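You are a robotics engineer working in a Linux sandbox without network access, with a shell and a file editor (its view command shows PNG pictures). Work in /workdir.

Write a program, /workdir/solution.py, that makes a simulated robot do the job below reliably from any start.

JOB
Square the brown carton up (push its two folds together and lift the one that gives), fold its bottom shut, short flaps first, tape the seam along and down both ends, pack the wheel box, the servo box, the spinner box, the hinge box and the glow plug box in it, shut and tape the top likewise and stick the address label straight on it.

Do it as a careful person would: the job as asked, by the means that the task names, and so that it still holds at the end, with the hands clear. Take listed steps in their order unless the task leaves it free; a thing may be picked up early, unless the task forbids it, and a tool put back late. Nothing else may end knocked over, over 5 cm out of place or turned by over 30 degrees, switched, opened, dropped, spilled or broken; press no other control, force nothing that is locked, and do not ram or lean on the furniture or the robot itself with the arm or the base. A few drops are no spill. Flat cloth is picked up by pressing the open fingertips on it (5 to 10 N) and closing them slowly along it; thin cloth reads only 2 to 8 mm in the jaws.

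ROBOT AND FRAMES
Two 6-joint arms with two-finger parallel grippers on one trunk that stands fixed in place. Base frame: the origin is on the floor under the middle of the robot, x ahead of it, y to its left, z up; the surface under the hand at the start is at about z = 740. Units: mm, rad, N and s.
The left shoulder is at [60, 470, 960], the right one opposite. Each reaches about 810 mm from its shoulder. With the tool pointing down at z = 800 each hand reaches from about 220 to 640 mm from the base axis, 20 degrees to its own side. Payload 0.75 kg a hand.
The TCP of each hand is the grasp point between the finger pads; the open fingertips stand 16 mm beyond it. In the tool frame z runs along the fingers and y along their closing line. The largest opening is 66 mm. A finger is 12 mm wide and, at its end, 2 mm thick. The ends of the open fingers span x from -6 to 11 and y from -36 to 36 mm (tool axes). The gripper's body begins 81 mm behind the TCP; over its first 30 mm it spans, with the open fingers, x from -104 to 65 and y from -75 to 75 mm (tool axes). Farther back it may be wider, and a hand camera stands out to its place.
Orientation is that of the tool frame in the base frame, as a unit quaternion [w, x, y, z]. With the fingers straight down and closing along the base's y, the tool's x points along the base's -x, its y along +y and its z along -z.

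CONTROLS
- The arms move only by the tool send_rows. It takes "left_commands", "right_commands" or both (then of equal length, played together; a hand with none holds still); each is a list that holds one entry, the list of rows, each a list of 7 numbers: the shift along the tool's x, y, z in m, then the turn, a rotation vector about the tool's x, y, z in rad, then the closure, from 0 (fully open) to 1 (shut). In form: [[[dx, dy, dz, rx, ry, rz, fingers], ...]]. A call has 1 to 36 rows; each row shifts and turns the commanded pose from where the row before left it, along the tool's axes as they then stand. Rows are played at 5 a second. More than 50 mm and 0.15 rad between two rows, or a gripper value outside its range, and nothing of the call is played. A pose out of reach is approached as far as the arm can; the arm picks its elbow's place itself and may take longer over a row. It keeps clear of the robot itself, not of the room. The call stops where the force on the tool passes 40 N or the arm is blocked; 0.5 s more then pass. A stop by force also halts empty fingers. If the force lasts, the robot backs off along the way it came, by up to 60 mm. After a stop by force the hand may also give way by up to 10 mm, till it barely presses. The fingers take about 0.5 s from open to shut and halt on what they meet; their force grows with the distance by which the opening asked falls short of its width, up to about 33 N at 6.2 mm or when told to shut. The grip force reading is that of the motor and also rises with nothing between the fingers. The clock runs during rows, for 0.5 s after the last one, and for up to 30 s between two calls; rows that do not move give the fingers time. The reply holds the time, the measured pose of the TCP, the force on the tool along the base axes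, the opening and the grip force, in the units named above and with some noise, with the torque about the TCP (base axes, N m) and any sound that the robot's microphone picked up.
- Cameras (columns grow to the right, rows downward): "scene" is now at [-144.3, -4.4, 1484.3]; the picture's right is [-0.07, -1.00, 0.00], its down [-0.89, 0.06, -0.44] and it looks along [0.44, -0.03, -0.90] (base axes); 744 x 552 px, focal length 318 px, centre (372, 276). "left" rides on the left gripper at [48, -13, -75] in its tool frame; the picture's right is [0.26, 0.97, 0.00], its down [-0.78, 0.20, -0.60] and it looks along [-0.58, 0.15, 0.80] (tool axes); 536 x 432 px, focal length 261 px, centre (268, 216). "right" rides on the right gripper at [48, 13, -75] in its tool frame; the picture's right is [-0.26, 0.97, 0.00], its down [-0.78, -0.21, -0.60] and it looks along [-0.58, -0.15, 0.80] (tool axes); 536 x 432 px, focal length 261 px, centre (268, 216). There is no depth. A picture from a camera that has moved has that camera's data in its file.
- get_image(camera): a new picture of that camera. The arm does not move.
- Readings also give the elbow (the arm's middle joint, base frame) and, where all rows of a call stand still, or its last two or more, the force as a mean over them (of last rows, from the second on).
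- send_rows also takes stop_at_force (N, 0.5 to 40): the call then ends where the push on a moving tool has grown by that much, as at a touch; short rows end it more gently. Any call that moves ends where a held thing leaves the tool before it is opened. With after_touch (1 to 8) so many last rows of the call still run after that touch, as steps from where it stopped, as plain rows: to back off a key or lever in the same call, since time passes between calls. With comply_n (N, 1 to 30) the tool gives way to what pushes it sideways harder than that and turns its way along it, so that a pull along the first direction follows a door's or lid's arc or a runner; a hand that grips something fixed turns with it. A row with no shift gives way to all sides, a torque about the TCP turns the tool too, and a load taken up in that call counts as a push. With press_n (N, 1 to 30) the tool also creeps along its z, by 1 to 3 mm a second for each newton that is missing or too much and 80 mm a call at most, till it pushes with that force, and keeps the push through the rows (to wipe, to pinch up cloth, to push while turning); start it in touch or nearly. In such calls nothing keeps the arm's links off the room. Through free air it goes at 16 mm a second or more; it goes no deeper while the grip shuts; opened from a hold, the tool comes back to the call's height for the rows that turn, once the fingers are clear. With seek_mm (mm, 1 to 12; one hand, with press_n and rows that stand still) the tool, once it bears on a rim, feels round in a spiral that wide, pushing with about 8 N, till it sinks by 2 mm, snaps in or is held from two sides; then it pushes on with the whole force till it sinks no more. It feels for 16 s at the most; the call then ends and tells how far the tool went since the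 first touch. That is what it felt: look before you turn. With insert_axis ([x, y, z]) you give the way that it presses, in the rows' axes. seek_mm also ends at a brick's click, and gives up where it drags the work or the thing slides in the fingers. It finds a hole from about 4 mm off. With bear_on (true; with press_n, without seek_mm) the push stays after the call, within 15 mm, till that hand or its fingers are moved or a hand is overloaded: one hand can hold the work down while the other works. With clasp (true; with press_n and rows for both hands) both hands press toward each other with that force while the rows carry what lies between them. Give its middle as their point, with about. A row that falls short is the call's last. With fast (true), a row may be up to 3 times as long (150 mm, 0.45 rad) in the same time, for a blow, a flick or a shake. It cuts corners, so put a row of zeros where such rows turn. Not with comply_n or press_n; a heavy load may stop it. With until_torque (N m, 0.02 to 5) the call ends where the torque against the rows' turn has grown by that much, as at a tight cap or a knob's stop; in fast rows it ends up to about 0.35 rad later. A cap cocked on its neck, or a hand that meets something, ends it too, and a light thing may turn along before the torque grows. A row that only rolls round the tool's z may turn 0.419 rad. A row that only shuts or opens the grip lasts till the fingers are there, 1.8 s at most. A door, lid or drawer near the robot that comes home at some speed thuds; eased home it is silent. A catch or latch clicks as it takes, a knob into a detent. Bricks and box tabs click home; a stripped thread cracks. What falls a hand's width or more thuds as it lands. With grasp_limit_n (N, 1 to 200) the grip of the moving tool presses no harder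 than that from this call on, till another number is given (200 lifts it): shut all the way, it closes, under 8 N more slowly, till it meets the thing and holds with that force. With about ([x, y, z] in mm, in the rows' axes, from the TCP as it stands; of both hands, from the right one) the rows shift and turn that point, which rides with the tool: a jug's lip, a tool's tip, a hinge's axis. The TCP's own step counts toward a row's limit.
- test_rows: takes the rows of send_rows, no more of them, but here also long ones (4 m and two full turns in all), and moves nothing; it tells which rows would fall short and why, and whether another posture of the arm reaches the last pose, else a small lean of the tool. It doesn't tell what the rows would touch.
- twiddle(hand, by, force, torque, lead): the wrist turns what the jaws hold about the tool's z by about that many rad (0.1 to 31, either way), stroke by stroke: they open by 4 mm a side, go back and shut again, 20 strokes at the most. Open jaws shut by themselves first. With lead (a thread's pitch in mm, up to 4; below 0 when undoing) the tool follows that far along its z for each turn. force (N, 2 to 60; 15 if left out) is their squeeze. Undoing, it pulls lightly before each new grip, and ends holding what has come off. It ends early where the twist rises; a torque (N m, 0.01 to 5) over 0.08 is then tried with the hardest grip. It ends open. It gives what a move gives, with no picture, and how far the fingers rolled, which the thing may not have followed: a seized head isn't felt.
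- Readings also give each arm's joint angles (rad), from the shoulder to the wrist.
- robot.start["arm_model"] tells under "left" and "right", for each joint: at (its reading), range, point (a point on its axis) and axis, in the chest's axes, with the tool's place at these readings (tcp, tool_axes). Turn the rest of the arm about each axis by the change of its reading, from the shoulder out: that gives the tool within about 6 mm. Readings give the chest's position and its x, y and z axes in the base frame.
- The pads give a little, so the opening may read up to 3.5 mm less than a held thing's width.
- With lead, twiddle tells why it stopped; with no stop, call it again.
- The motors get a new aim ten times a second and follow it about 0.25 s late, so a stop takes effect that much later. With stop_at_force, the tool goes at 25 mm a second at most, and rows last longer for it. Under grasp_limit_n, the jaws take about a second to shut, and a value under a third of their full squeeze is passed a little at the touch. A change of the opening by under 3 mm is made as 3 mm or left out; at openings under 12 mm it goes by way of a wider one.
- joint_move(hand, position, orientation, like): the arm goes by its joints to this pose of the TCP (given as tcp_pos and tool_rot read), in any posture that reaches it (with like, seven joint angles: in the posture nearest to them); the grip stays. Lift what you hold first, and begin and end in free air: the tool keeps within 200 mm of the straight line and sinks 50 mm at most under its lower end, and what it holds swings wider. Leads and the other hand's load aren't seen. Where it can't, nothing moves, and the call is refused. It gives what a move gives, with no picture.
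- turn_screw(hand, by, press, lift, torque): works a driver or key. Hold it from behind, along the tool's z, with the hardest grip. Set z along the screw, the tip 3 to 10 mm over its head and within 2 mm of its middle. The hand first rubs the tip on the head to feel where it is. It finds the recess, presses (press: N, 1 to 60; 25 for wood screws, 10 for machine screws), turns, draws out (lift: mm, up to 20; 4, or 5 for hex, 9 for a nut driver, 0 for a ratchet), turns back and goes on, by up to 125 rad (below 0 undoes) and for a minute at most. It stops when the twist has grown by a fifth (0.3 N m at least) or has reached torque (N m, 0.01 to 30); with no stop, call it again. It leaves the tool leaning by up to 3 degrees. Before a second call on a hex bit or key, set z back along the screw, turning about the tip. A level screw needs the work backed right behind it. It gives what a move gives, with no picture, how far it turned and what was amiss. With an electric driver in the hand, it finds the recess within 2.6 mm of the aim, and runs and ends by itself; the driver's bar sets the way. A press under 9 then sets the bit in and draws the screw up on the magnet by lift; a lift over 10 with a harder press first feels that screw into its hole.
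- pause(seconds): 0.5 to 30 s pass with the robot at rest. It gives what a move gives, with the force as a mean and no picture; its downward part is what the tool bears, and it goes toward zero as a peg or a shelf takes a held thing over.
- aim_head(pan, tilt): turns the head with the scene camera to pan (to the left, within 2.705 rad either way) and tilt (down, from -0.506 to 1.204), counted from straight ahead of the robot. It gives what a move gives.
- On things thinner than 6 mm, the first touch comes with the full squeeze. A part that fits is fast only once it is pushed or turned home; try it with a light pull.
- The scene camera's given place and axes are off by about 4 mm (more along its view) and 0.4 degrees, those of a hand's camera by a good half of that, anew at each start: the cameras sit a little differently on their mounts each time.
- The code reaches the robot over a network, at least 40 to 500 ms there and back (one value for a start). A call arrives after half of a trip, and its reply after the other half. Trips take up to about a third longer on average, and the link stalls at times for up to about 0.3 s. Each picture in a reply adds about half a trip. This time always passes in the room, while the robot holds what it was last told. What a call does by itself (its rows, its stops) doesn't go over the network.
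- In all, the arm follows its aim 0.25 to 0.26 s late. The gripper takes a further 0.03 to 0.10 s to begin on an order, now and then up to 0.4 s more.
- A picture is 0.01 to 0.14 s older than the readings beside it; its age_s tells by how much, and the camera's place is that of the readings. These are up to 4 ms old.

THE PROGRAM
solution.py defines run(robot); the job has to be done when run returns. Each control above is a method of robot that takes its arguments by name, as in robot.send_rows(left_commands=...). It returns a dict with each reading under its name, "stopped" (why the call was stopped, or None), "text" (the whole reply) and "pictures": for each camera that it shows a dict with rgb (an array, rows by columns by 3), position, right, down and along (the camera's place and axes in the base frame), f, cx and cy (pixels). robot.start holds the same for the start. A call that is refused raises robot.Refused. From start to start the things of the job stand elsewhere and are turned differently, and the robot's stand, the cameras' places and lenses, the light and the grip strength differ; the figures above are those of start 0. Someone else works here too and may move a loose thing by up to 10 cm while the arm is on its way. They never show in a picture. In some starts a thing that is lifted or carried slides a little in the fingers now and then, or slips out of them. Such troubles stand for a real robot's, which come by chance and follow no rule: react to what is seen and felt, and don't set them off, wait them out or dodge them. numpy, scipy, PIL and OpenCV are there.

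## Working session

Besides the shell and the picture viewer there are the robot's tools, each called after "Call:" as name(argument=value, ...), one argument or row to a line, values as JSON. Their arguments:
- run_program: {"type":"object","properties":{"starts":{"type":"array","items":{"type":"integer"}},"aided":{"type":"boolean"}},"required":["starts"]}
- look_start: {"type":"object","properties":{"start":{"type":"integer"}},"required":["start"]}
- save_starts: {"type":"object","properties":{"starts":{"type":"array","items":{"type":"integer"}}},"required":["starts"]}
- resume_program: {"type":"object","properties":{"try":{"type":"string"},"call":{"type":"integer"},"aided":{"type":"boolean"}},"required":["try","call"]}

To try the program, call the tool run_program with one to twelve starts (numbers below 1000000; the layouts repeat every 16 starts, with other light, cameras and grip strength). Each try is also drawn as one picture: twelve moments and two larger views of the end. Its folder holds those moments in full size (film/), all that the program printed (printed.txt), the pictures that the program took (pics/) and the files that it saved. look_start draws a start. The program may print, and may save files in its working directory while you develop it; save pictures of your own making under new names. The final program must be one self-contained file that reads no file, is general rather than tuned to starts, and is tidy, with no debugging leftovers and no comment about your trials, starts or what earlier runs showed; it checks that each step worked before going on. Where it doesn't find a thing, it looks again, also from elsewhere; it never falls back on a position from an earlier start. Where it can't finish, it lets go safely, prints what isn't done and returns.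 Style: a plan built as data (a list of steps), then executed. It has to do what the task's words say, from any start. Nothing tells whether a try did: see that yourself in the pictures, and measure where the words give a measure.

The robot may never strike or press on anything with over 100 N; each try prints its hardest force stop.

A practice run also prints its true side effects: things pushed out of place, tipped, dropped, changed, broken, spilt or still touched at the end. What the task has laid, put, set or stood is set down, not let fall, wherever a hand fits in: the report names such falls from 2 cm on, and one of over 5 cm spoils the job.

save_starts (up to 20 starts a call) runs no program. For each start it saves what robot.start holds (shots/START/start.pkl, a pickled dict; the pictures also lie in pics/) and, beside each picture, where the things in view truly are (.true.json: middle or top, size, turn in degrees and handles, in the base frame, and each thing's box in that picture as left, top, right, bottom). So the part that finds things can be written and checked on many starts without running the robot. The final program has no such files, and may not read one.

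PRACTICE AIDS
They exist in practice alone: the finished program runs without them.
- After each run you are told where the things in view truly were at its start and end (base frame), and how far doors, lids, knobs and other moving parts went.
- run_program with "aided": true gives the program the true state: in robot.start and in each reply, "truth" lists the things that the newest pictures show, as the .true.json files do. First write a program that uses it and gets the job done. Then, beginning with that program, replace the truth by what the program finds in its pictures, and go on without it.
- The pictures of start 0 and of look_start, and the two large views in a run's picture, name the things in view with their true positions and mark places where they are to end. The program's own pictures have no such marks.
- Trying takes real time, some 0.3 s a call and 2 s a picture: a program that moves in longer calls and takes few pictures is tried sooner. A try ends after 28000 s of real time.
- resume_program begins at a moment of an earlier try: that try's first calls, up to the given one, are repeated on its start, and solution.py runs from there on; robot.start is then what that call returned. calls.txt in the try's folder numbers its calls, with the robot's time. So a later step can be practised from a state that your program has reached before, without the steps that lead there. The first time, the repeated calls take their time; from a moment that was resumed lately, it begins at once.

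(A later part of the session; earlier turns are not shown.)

View /workdir/v/a.png

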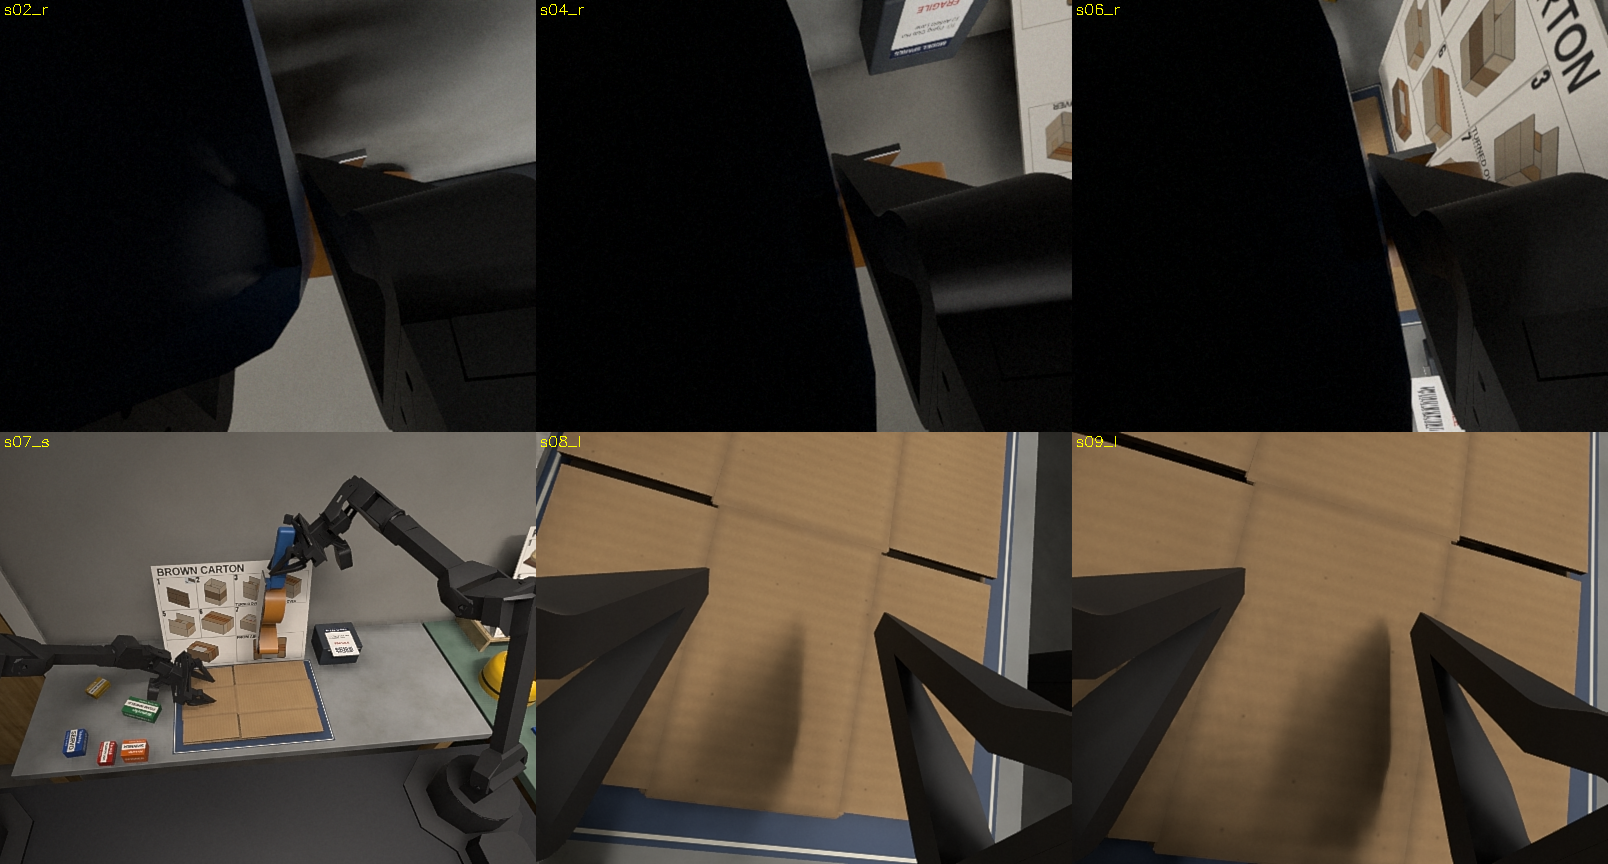

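```bash
cd /workdir && ls && cat src/10_core.py
```

```text
dev
pics
runs
shots
solution.py
src
start0
tools
v
import cv2
import numpy as np
from scipy.optimize import least_squares
from scipy.spatial.transform import Rotation

# Lengths are in mm, angles in rad unless a name or call says degrees. A pose is a 4x4 matrix.

PI = np.pi
X, Y, Z = np.eye(3)
rad, deg = np.radians, np.degrees
norm = np.linalg.norm

BENCH = 740.0


class Trouble(Exception):
    """A step cannot be carried out or has not worked."""


# ---------------------------------------------------------------- geometry

def vec(*values):
    return np.array(values, float)


def unit(v):
    return np.asarray(v, float) / norm(v)


def wrap(angle, period=2 * PI):
    return (angle + period / 2) % period - period / 2


def rot(turn):
    return cv2.Rodrigues(np.asarray(turn, float))[0]


def rot_x(a):
    c, s = np.cos(a), np.sin(a)
    return np.array([[1, 0, 0], [0, c, -s], [0, s, c]])


def rot_y(a):
    c, s = np.cos(a), np.sin(a)
    return np.array([[c, 0, s], [0, 1, 0], [-s, 0, c]])


def rot_z(a):
    c, s = np.cos(a), np.sin(a)
    return np.array([[c, -s, 0], [s, c, 0], [0, 0, 1]])


def turn_of(matrix):
    return Rotation.from_matrix(matrix[:3, :3]).as_rotvec()


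def pose(place=(0, 0, 0), axes=np.eye(3)):
    result = np.eye(4)
    result[:3, :3], result[:3, 3] = axes, place
    return result


def inverse(p):
    return pose(-p[:3, :3].T @ p[:3, 3], p[:3, :3].T)


def apply(p, points):
    return np.asarray(points, float) @ p[:3, :3].T + p[:3, 3]


def shifted(p, by):
    return pose(p[:3, 3] + by, p[:3, :3])


def turned(p, turn, about):
    return pose(about, rot(turn)) @ pose(-np.asarray(about, float)) @ p


def blend(a, b, share):
    return pose(a[:3, 3] + share * (b[:3, 3] - a[:3, 3]), a[:3, :3] @ rot(share * turn_of(inverse(a) @ b)))


def gap(a, b):
    """Distance and angle between two poses."""
    return norm(a[:3, 3] - b[:3, 3]), norm(turn_of(inverse(a) @ b))


def heading(angle):
    return vec(np.cos(angle), np.sin(angle), 0)


def yaw_of(v):
    return np.arctan2(v[1], v[0])


def tool_axes(along, x=None, y=None):
    """Tool axes with the fingers along a direction, and its x or its y as near as can be to a given one."""
    z = unit(along)
    x = unit(np.cross(y, z)) if x is None else unit(x - z * (x @ z))
    return np.column_stack([x, np.cross(z, x), z])


def tool_at(point, axes, tip=(0, 0, 0)):
    """The tool pose that puts a point of the tool (given in its own frame) at a point in the room."""
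    return pose(point - axes @ np.asarray(tip, float), axes)


# ---------------------------------------------------------------- one arm

UPPER_ARM, FOREARM, HAND = vec(59.55, 0, 300), 300.0, 199.75
JOINT_LOW = vec(-3.054, -1.815, 0.035, -3.054, -1.832, -3.054)
JOINT_HIGH = vec(3.054, 1.221, 3.106, 3.054, 2.199, 3.054)
FULL_OPENING = 66.0


class Arm:
    """Kinematics, calibration and friction model of one arm. Joint vectors are as the motors read them."""

    def __init__(self, side, start):
        self.side = side
        self.sign = 1 if side == 'right' else -1
        self.shoulder = vec(*start['arm_model'][side]['point'][1]) + vec(*start['chest position']).round()
        self.errors = np.zeros(18)  # joint zeros (6), base shift and turn (6), camera shift and turn (6)
        self.take(start)
        self.restart()
        self.closure = 0.0

    def take(self, reply):
        w, x, y, z = reply[self.side + '_tool_rot']
        self.read_pose = pose(reply[self.side + '_tcp_pos'], Rotation.from_quat([x, y, z, w]).as_matrix())
        self.joints = np.delete(reply[self.side + '_joint angles'], 2)
        self.force = vec(*reply[self.side + '_ft_force'])
        self.width = reply[self.side + '_width']

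    def restart(self):
        """The commanded pose has become the measured one."""
        self.commanded = self.read_pose.copy()
        self.aim = self.joints.copy()
        self.lean = np.zeros(6)
        self.trim = np.zeros(6)

    def chain(self, q):
        """Elbow, wrist and tool pose of the ideal arm."""
        s = self.sign
        upper = rot_z(s * q[0]) @ rot_y(q[1])
        fore = upper @ rot_y(q[2])
        elbow = self.shoulder + upper @ UPPER_ARM
        wrist = elbow + FOREARM * fore[:, 2]
        axes = fore @ rot_z(s * q[3]) @ rot_y(q[4]) @ rot_z(s * q[5])
        return elbow, wrist, pose(wrist + HAND * axes[:, 2], axes)

    def ideal(self, q):
        return self.chain(q)[2]

    def base_error(self, errors):
        return shifted(turned(np.eye(4), errors[9:12], self.shoulder), errors[6:9])

    def true(self, q, errors=None):
        errors = self.errors if errors is None else errors
        return self.base_error(errors) @ self.ideal(q + errors[:6])

    @property
    def at(self):
        """Where the tool truly is."""
        return self.true(self.joints) @ inverse(self.ideal(self.joints)) @ self.read_pose

    @property
    def goal(self):
        """Where the tool is meant to be."""
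        return self.true(self.aim)

    def postures(self, target):
        """The joint vectors (wrist bent one way or the other) that put the tool at a true pose."""
        p, s = inverse(self.base_error(self.errors)) @ target, self.sign
        w = p[:3, 3] - HAND * p[:3, 2] - self.shoulder
        upper = norm(UPPER_ARM)
        cosine = (w @ w - upper ** 2 - FOREARM ** 2) / (2 * upper * FOREARM)
        if abs(cosine) > 0.995:
            return []
        bend, kink = np.arccos(cosine), np.arctan2(UPPER_ARM[0], UPPER_ARM[2])
        slope = np.arctan2(np.hypot(w[0], w[1]), w[2])
        lift = slope - np.arctan2(FOREARM * np.sin(bend), upper + FOREARM * np.cos(bend)) - kink
        m = (rot_z(yaw_of(w)) @ rot_y(lift + bend + kink)).T @ p[:3, :3]
        return [vec(s * yaw_of(w), lift, bend + kink, s * np.arctan2(k * m[1, 2], k * m[0, 2]),
                    k * np.arccos(np.clip(m[2, 2], -1, 1)), s * np.arctan2(k * m[2, 1], -k * m[2, 0]))
                - self.errors[:6] for k in (1, -1)]

    @staticmethod
    def slack(q):
        return min((q - JOINT_LOW).min(), (JOINT_HIGH - q).min())

    def follow(self, poses, q=None):
        """The joints along a run of true poses, or None where the arm cannot follow it."""
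        q, track = self.aim if q is None else q, []
        for p in poses:
            options = [q + wrap(option - q) for option in self.postures(p)]
            if not options:
                return None
            q = min(options, key=lambda option: np.abs(option - q).sum())
            if self.slack(q) < 0.02:
                return None
            track.append(q)
        return track

    def command_for(self, q):
        """Aims at these joints; returns the joints to command, given that each trails by its friction."""
        self.lean = np.clip(self.lean + (q - self.aim) / 0.0015, -1, 1)
        self.aim = q
        reach = norm((self.chain(q)[1] - self.shoulder)[:2])
        rising = vec(-3, 2, 0, -3, -2, -4)
        falling = vec(2, 18 + 0.048 * reach, 15, 4, 4.5, 2)
        lag = (rising + falling + self.lean * (rising - falling)) / 2000
        return np.clip(q - lag - self.trim, JOINT_LOW + 0.004, JOINT_HIGH - 0.004)


# ---------------------------------------------------------------- both arms and the head

ROW_TIME, ROWS_PER_CALL = 0.2, 36


def closure_for(width):
    return float(np.clip(1 - width / FULL_OPENING, 0, 1))


class Body:
    """Moves the arms to true poses."""

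    def __init__(self, robot):
        self.robot = robot
        self.reply = robot.start
        self.left, self.right = Arm('left', robot.start), Arm('right', robot.start)
        self.arms = (self.left, self.right)

    def call(self, control, **arguments):
        reply = getattr(self.robot, control)(**arguments)
        if 'left_tcp_pos' in reply:
            self.reply = reply
            for arm in self.arms:
                arm.take(reply)
        return reply

    def anchor(self, arm):
        """Makes the commanded pose known again, with the hand in free air."""
        target = arm.ideal(arm.joints - vec(0, 0.015, 0.005, 0, 0, 0))
        x, y, z, w = Rotation.from_matrix(target[:3, :3]).as_quat().tolist()
        try:
            self.call('joint_move', hand=arm.side, position=target[:3, 3].tolist(), orientation=[w, x, y, z],
                      like=np.insert(arm.joints, 2, 0).tolist())
        except self.robot.Refused:
            return
        arm.restart()
        arm.commanded = target

    def play(self, tracks, widths=None, **options):
        """Plays joint tracks, one entry a row. Returns why it was stopped, or None."""
        count = max(len(track) for track in tracks.values())
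        poses, closures = {}, {}
        for arm, track in tracks.items():
            track = list(track) + [track[-1]] * (count - len(track))
            poses[arm] = [arm.commanded] + [arm.ideal(arm.command_for(q)) for q in track]
            width = (widths or {}).get(arm)
            closures[arm] = ([arm.closure] * count if width is None else
                             [closure_for(w) for w in np.broadcast_to(width, count)])
        rows = {arm: [] for arm in tracks}
        for i in range(count):
            steps = [gap(p[i], p[i + 1]) for p in poses.values()]
            parts = int(max(max(d / 49, a / 0.147) for d, a in steps)) + 1
            for arm, p in poses.items():
                for k in range(parts):
                    step = inverse(blend(p[i], p[i + 1], k / parts)) @ blend(p[i], p[i + 1], (k + 1) / parts)
                    rows[arm].append([*(step[:3, 3] / 1000).tolist(), *turn_of(step).tolist(), closures[arm][i]])
        for arm in tracks:
            arm.commanded, arm.closure = poses[arm][-1], closures[arm][-1]
        for first in range(0, len(rows[arm]), ROWS_PER_CALL):
            commands = {arm.side + '_commands': [rows[arm][first:first + ROWS_PER_CALL]] for arm in tracks}
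            reply = self.call('send_rows', **commands, **options)
            stop = reply['stopped'] or next((key for key in reply if 'out of reach' in key), None)
            if stop:
                for arm in tracks:
                    arm.restart()
                return stop
        return None

    def lines(self, routes, speed, turning):
        """Joint tracks along straight lines through the poses of each route, the arms keeping step."""
        routes = {arm: [arm.goal] + (route if isinstance(route, list) else [route]) for arm, route in routes.items()}
        poses = {arm: [] for arm in routes}
        for i in range(max(len(route) for route in routes.values()) - 1):
            legs = {arm: (route[min(i, len(route) - 1)], route[min(i + 1, len(route) - 1)])
                    for arm, route in routes.items()}
            time = max(max(d / speed, a / turning) for d, a in (gap(*leg) for leg in legs.values()))
            count = max(1, int(np.ceil(time / ROW_TIME - 0.05)))
            for arm, leg in legs.items():
                poses[arm] += [blend(*leg, (k + 1) / count) for k in range(count)]
        tracks = {arm: arm.follow(poses[arm]) for arm in routes}
        for arm, track in tracks.items():
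            if track is None:
                raise Trouble(f'the {arm.side} arm cannot reach {routes[arm][-1][:3, 3].round()}')
        return tracks

    def move(self, routes, speed=150, turning=0.65, widths=None, dwell=0, **options):
        tracks = self.lines(routes, speed, turning)
        return self.play({arm: track + [track[-1]] * dwell for arm, track in tracks.items()}, widths, **options)

    def swing(self, targets, widths=None, speed=210, turning=0.68):
        """Goes by the joints, through free air, to a true pose or a joint vector."""
        ends = {}
        for arm, target in targets.items():
            options = [target] if target.ndim == 1 else arm.postures(target)[:1]
            if not options or arm.slack(options[0]) < 0.02:
                raise Trouble(f'the {arm.side} arm cannot reach {target[:3, 3].round()}')
            ends[arm] = options[0]
        shares = np.linspace(0, 1, 41)
        times = np.zeros(len(shares) - 1)
        for arm, end in ends.items():
            poses = [arm.ideal(arm.aim + share * (end - arm.aim)) for share in shares]
            steps = np.array([gap(a, b) for a, b in zip(poses, poses[1:])]) / (speed, turning)
            times = np.maximum(times, np.maximum(steps.max(1), np.abs(end - arm.aim).max() / 40 / 1.2))
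        clock = np.r_[0, np.cumsum(times + 1e-6)]
        shares = np.interp(np.linspace(0, clock[-1], int(np.ceil(clock[-1] / ROW_TIME)) + 1)[1:], clock, shares)
        return self.play({arm: [arm.aim + share * (end - arm.aim) for share in shares] for arm, end in ends.items()},
                         widths)

    def settle(self, *arms, within=1.2, tries=3):
        """Works off what is left between where the hands are and where they are meant to be."""
        for _ in range(tries):
            off = [arm for arm in arms if gap(arm.at, arm.goal)[0] > within]
            if not off:
                return
            for arm in off:
                miss = arm.joints - arm.aim
                moved = np.abs(miss) > 0.0012
                same_way = moved & (np.sign(-miss) == np.sign(arm.lean))
                arm.trim = np.clip(arm.trim + np.where(same_way, miss, 0), -0.06, 0.06)
                arm.lean = np.where(moved, np.sign(-miss), arm.lean)
            self.play({arm: [arm.aim] * 2 for arm in off})

    def grip(self, widths, rows=4, **options):
        return self.play({arm: [arm.aim] * rows for arm in widths}, widths, **options)
```

```bash
cd /workdir && cat dev/harness.py && cat dev/e7.py && cat dev/e8.py && cat tools/build.py && cat tools/off.py
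```

```text
# ================= development harness =================
import pickle, builtins, base64, traceback, zlib
np.set_printoptions(precision=1, suppress=True, linewidth=200)
def log(*a):
    with open('out.txt','a') as f: builtins.print(*a,file=f)
class Spy:
    def __init__(s,robot): s.r=robot; s.start=robot.start; s.Refused=robot.Refused; s.n=0; s.truth={}; s.k=0; s.t=0
    def __getattr__(s,name):
        f=getattr(s.r,name)
        def g(**kw):
            r=f(**kw)
            if name!='test_rows': s.n+=1
            s.t=r.get('t',s.t)
            if 'truth' in r and name=='get_image': s.truth.update({t['name']:t for t in r['truth']}); s.new=[t['name'] for t in r['truth']]
            extra=[l for l in r['text'].split('\n') if not l.startswith(('t:','left_','right_','left joints','right joints','chest','head','stops so','taken'))]
            if extra and name!='test_rows': log('   TEXT',s.n,[e[:200] for e in extra])
            return r
        return g
_play=Body.play
VERB=[1]
def _p(self,tracks,widths=None,**o):
    goals={a:a.true(t[-1]) for a,t in tracks.items()}
    r=_play(self,tracks,widths,**o)
    if VERB[0]:
      for a,g in goals.items():
        log(f'{self.robot.n:3d} {self.robot.t:5.0f}s',a.side[0],'goal',g[:3,3].round(),'err',a.at[:3,3]-g[:3,3],'%.1f'%deg(gap(a.at,g)[1]),'F',a.force,'w',a.width,'g',self.reply[a.side+'_grasp_force'],'STOP' if r else '')
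    return r
Body.play=_p
def snap(b,*cams,keys=()):
    b.robot.truth={}
    for c in cams or ('scene',):
        r=b.call('get_image',camera=c); p=r['pictures'][c]; b.robot.k+=1
        cv2.imwrite(f's{b.robot.k:02d}_{c[0]}.png',p['rgb'][:,:,::-1])
    T=b.robot.truth
    log(f'   snap{b.robot.k} call {b.robot.n}',' '.join(''.join(w[0] for w in n.split()[2:])+'='+str(int(t['now'])) for n,t in sorted(T.items()) if 'now' in t and 'brown' in n),*[(n.split()[-1],t['centre'],t['yaw'],t['tilt']) for n,t in T.items() if n=='brown carton' or any(k in n for k in keys)])
    return T
def save(obj,b,name):
    r=b.robot; b.robot=None; rep=b.reply; b.reply={k:v for k,v in rep.items() if k not in('pictures','truth')}
    def plain(o):
        return o
    import sys,types
    m=sys.modules.setdefault('sol',types.ModuleType('sol'))
    for k,v in list(globals().items()):
        if isinstance(v,type) and v.__module__ in('<run_path>','__main__','sol'): v.__module__='sol'; setattr(m,k,v)
    pickle.dump((r.n,obj),open(f'state_{name}.pkl','wb')); b.robot=r; b.reply=rep
    log('== saved',name,'at call',r.n,'t',r.t)
def restore(robot):
    import sys,types
    m=sys.modules.setdefault('sol',types.ModuleType('sol'))
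    for k,v in list(globals().items()):
        if isinstance(v,type) and v.__module__ in('<run_path>','__main__','sol'): v.__module__='sol'; setattr(m,k,v)
    n,obj=pickle.loads(zlib.decompress(base64.b64decode(STATE))); robot.n=n
    b=getattr(obj,'body',obj); b.robot=robot
    return obj
def run(robot):
    try: experiment(Spy(robot))
    except Exception: log(traceback.format_exc())
CAL2={'left':[0.02266, 0.0066, 0.00244, -0.07545, -0.01612, -0.01877, -2.58425, -2.8796, 0.54702, 0.002, -0.0053, -0.00029, -0.30448, 3.2258, 1.61033, 0.00145, 0.00406, 0.00016],'right':[0.0128, -0.00071, -0.0074, -0.0345, -0.03146, 0.02749, -6.64075, 0.21559, 0.07606, -1e-05, 0.00407, 0.00021, 1.32824, -0.99176, 0.34194, 0.00211, -0.00087, 4e-05]}
def begin2(robot):
    if STATE: return restore(robot)
    b=Body(robot)
    for a in b.arms: a.errors=np.array(CAL2[a.side]); b.anchor(a)
    b.call('aim_head',pan=-0.1,tilt=0.9)
    return b
def experiment(robot):
    b=begin2(robot); L,R=b.arms
    RL=lambda t:tool_axes((0,-np.sin(rad(t)),-np.cos(rad(t))),x=-X); RR=lambda t:tool_axes((0,np.sin(rad(t)),-np.cos(rad(t))),x=-X)
    l=lambda y,z,t=38:tool_at(vec(420,y,z),RL(t),(0,-2,17)); r=lambda y,z,t=40:tool_at(vec(420,y,z),RR(t),(0,2,17))
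    b.move({L:l(106,748),R:r(-277,750)},speed=30)
    zl,zr=744,749
    b.move({L:l(104,zl),R:r(-275,zr)},speed=30)
    b.move({L:[l(100,zl),l(82,zl)],R:[r(-270,zr),r(-252,zr)]},speed=20)
    def both(a,tip,press):
        B=vec(-120,743.5); C=B+150*vec(-np.cos(rad(a-tip)),np.sin(rad(a-tip))); A=B+220*vec(np.cos(rad(tip)),np.sin(rad(tip))); d=unit(A-C)
        return l(*(A-press*d*(1 if tip>2 else vec(1,0))),38+min(tip*1.2,25)),r(*(C+press*d),40+tip*.3)
    def go(steps,**k):
        p=[both(*s) for s in steps]; b.move({L:[a for a,_ in p],R:[c for _,c in p]},**k); snap(b)
    go([(9,0,18),(17,0,16)],speed=30)
    go([(25,0,10),(35,0,5),(45,0,3),(60,0,2),(75,0,1)],speed=80)
    save(b,b,'up')
    go([(85,5,1),(95,12,0)],speed=60); snap(b,'left','right')
    go([(105,20,0)],speed=60)
    go([(120,32,0)],speed=60)
    go([(135,45,0)],speed=60); snap(b,'left','right')
    go([(120,32,0),(105,18,0),(95,6,0)],speed=60)
    go([(88,0,0)],speed=60)
    go([(80,0,-15)],speed=60)
    b.call('pause',seconds=5); snap(b)
def look_pose(arm,eye,at,roll):
    mount=pose((48,12.7*arm.sign,-75),np.array([[-.26*arm.sign,.97,0],[-.78,-.21*arm.sign,-.6],[-.58,-.15*arm.sign,.8]]).T)
    u,_,v=np.linalg.svd(mount[:3,:3]); mount[:3,:3]=u@v
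    z=unit(np.subtract(at,eye)); y=unit(roll-z*(roll@z))
    return pose(eye,np.column_stack([np.cross(y,z),y,z]))@inverse(mount)
g=45
GRASP=tool_at(vec(40,0,-19),tool_axes((np.sin(rad(g)),0,-np.cos(rad(g))),y=Y),(0,0,17))
def gun(p,lean):
    return tool_at(vec(*p),np.column_stack([-Z,X,-Y])@rot_z(rad(lean)),(236,-34,0))@GRASP
def experiment(robot):
    b=begin2(robot); L,R=b.arms
    G=pose((362,-543,769),rot_z(rad(5))); P=G@GRASP
    q=R.postures(shifted(P,90*Z))[1]; log(q,R.aim)
    b.swing({R:R.postures(shifted(P,200*Z))[1]},widths={R:50}); b.move({R:[shifted(P,60*Z),P]}); snap(b,'right',keys=('gun',))
    b.grip({R:0}); snap(b,'right',keys=('gun',))
    b.move({R:shifted(P,30*Z)},speed=40); snap(b,'right',keys=('gun',))
    b.move({R:shifted(P,280*Z)}); snap(b,'right','scene',keys=('gun',))
    T=gun((470,-150,900),0); log(R.postures(T),R.aim, gun((470,-150,900),30)[:3,3]-T[:3,3])
    q=min(R.postures(T),key=lambda q:abs(q-R.aim).sum())
    b.swing({R:q,L:tool_at(vec(420,10,790),tool_axes((0,-.7,-.7),x=Z),(0,0,17))}); snap(b,'right','scene','left',keys=('gun',))
    b.move({R:gun((470,-150,785),0),L:tool_at(vec(420,10,745),tool_axes((0,-.7,-.7),x=Z),(0,0,17))}); snap(b,'left',keys=('gun',))
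    save(b,b,'gun')
# build.py EXPERIMENT.py [STATE.pkl]  -> solution.py = src/*.py + dev/harness.py + experiment (+ embedded state)
# build.py final -> solution.py = src/*.py
import sys,glob,base64,zlib,ast,pickle
s='\n\n'.join(open(f).read() for f in sorted(glob.glob('/workdir/src/*.py')))
if sys.argv[1]!='final':
    s+=open('/workdir/dev/harness.py').read()+open(sys.argv[1]).read()
    if len(sys.argv)>2:
        raw=open(sys.argv[2],'rb').read(); s+='\nSTATE=%r\n'%base64.b64encode(zlib.compress(raw)).decode()
        import pickletools; print('call',next(a for o,a,p in pickletools.genops(raw) if o.name.startswith('BININT')))
    else: s+='\nSTATE=None\n'
ast.parse(s); open('/workdir/solution.py','w').write(s)
# offline access to src: from off import *
import glob,pickle,sys
exec('\n'.join(open(f).read() for f in sorted(glob.glob('/workdir/src/*.py'))))
np.set_printoptions(precision=2,suppress=True,linewidth=200)
START=lambda n:pickle.load(open(f'/workdir/shots/{n}/start.pkl','rb'))
L,R=Arm('left',START(2)),Arm('right',START(2))
```

```bash
cd /workdir && ls runs/ && ls runs/021_start2 && cat runs/021_start2/out.txt && ls start0/pics && cat tools/last
```

```text
002_start1
003_start2
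004_start2
005_start2
006_start13
006_start2
007_start13
007_start14
008_start2
009_start2
010_start2
011_start2
012_start2
013_start2
014_start2
015_start2
016_start2
017_start2
018_start2
019_start2
020_start2
021_start2
calls.txt
film
film.png
out.txt
pics
printed.txt
s01_r.png
s02_r.png
s03_r.png
s04_r.png
s05_s.png
s06_r.png
s07_s.png
s08_l.png
s09_l.png
solution.py
state_gun.pkl
[-0.4  0.   2.6 -1.  -0.4  0.6] [1.1 0.4 1.1 0.  1.7 1.1]
  4     8s r goal [ 390. -541.  962.] err [-0.1  1.7  6. ] 0.5 F [ 6.5 -2.1 -0.5] w 50.1 g 0.1 
  5    11s r goal [ 390. -541.  762.] err [ 2.6 -2.   1.2] 0.3 F [-3.7  1.9  5.9] w 50.1 g 0.1 
   snap1 call 6 bw=178 lbf=0 ltf=0 lw=2 ('carton', [420.0, -10.0, 742.0], -90.0, 0) ('gun', [456.0, -518.0, 769.0], 5.0, 0)
  7    13s r goal [ 390. -541.  762.] err [ 2.7 -2.1 -0.4] 0.5 F [-2.3  2.1  5.1] w 21.6 g 33.1 
   snap2 call 8 bw=178 lbf=0 ltf=0 lw=2 ('carton', [420.0, -10.0, 742.0], -90.0, 0) ('gun', [456.0, -519.0, 769.0], 6.0, 0)
  9    15s r goal [ 390. -541.  792.] err [-3.3 -1.  -5.5] 1.1 F [ 4.4 -2.  -9.2] w 21.6 g 32.9 
   snap3 call 10 bw=178 lbf=0 ltf=0 lw=2 ('carton', [420.0, -10.0, 742.0], -90.0, 0) ('gun', [451.0, -518.0, 787.0], 5.0, 6)
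 11    18s r goal [ 390. -541. 1042.] err [-1.5 -0.  -4.9] 1.5 F [ 1.7 -0.4 -9.1] w 21.6 g 33.2 
   snap5 call 13 fbf=0 ftf=0 lbf=0 ltf=0 lw=2 ('carton', [420.0, -10.0, 742.0], -90.0, 0) ('gun', [454.0, -516.0, 1037.0], 5.0, 7)
[array([0.4, 0.5, 0.9, 0.8, 1.5, 1.9]), array([ 0.4,  0.5,  0.9, -2.4, -1.4, -1.2])] [-0.4 -0.5  2.3 -2.5 -0.7  2.3] [-108.6    0.   -10.9]
 14    26s r goal [ 504. -143. 1108.] err [ 0.4 -2.3 -7.7] 1.5 F [-10.9  -4.8  -9.8] w 21.6 g 32.9 
 14    26s l goal [420.  22. 802.] err [-0.8  0.5 -0.7] 0.2 F [ 1.  -0.8  2.7] w 66.1 g 0.1 
   snap8 call 17 bbf=0 bw=178 fbf=0 ftf=0 lbf=0 ltf=0 lw=2 ('carton', [420.0, -10.0, 742.0], -90.0, 0) ('gun', [520.0, -148.0, 1031.0], 99.0, 95)
 18    29s r goal [ 504. -143.  993.] err [-0.8 -1.3 -9.3] 1.1 F [ 0.5 -0.3 -2.3] w 21.6 g 32.7 
 18    29s l goal [420.  22. 757.] err [ 3.7 -4.7 15.8] 1.2 F [-5.   4.1 18. ] w 66.1 g 0.0 
   snap9 call 19 btf=0 bw=178 fbf=0 ftf=0 lbf=0 ltf=0 lw=2 ('gun', [519.0, -147.0, 914.0], 97.0, 95)
== saved gun at call 19 t 28.9
000_left.json
000_left.png
000_right.json
000_right.png
000_scene.json
000_scene.png
#!/bin/bash
ls -d /workdir/runs/[0-9]* | sort | tail -1
```

View /workdir/start0/pics/000_scene.png

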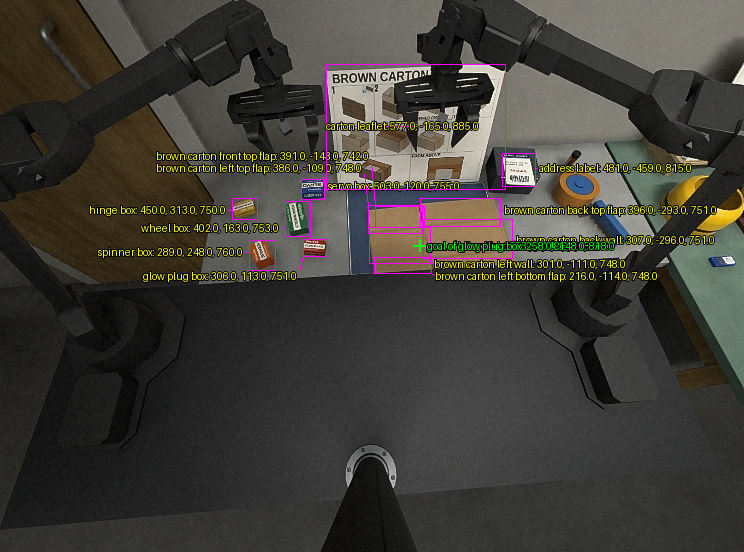

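```bash
cd /workdir && python3 tools/mont.py v/a.png 2 1.3 runs/021_start2/s07_s.png:g runs/021_start2/s09_l.png:g runs/021_start2/s08_l.png:g runs/021_start2/s06_r.png:g; cat tools/mont.py
```

```text
import sys,cv2,numpy as np
# usage: mont.py out cols scale files...   (file:r rotates by 180, file:x0,y0,x1,y1 crops)
out,cols,sc=sys.argv[1],int(sys.argv[2]),float(sys.argv[3])
ims=[]
for f in sys.argv[4:]:
    parts=f.split(':'); im=cv2.imread(parts[0])
    for p in parts[1:]:
        if p=='r': im=im[::-1,::-1]
        elif p=='g': im=(255*(im/255.)**0.6).astype(np.uint8)
        else:
            x0,y0,x1,y1=map(int,p.split(',')); im=im[y0:y1,x0:x1]
    im=cv2.resize(np.ascontiguousarray(im),None,fx=sc,fy=sc,interpolation=cv2.INTER_CUBIC if sc>1 else cv2.INTER_AREA)
    cv2.putText(im,parts[0].split('/')[-1][:-4],(3,14),cv2.FONT_HERSHEY_SIMPLEX,0.5,(0,255,255),1)
    ims.append(im)
H=max(i.shape[0] for i in ims);W=max(i.shape[1] for i in ims)
rows=(len(ims)+cols-1)//cols
M=np.zeros((rows*H,cols*W,3),np.uint8)
for k,i in enumerate(ims): M[k//cols*H:k//cols*H+i.shape[0],k%cols*W:k%cols*W+i.shape[1]]=i
cv2.imwrite(out,M)
```

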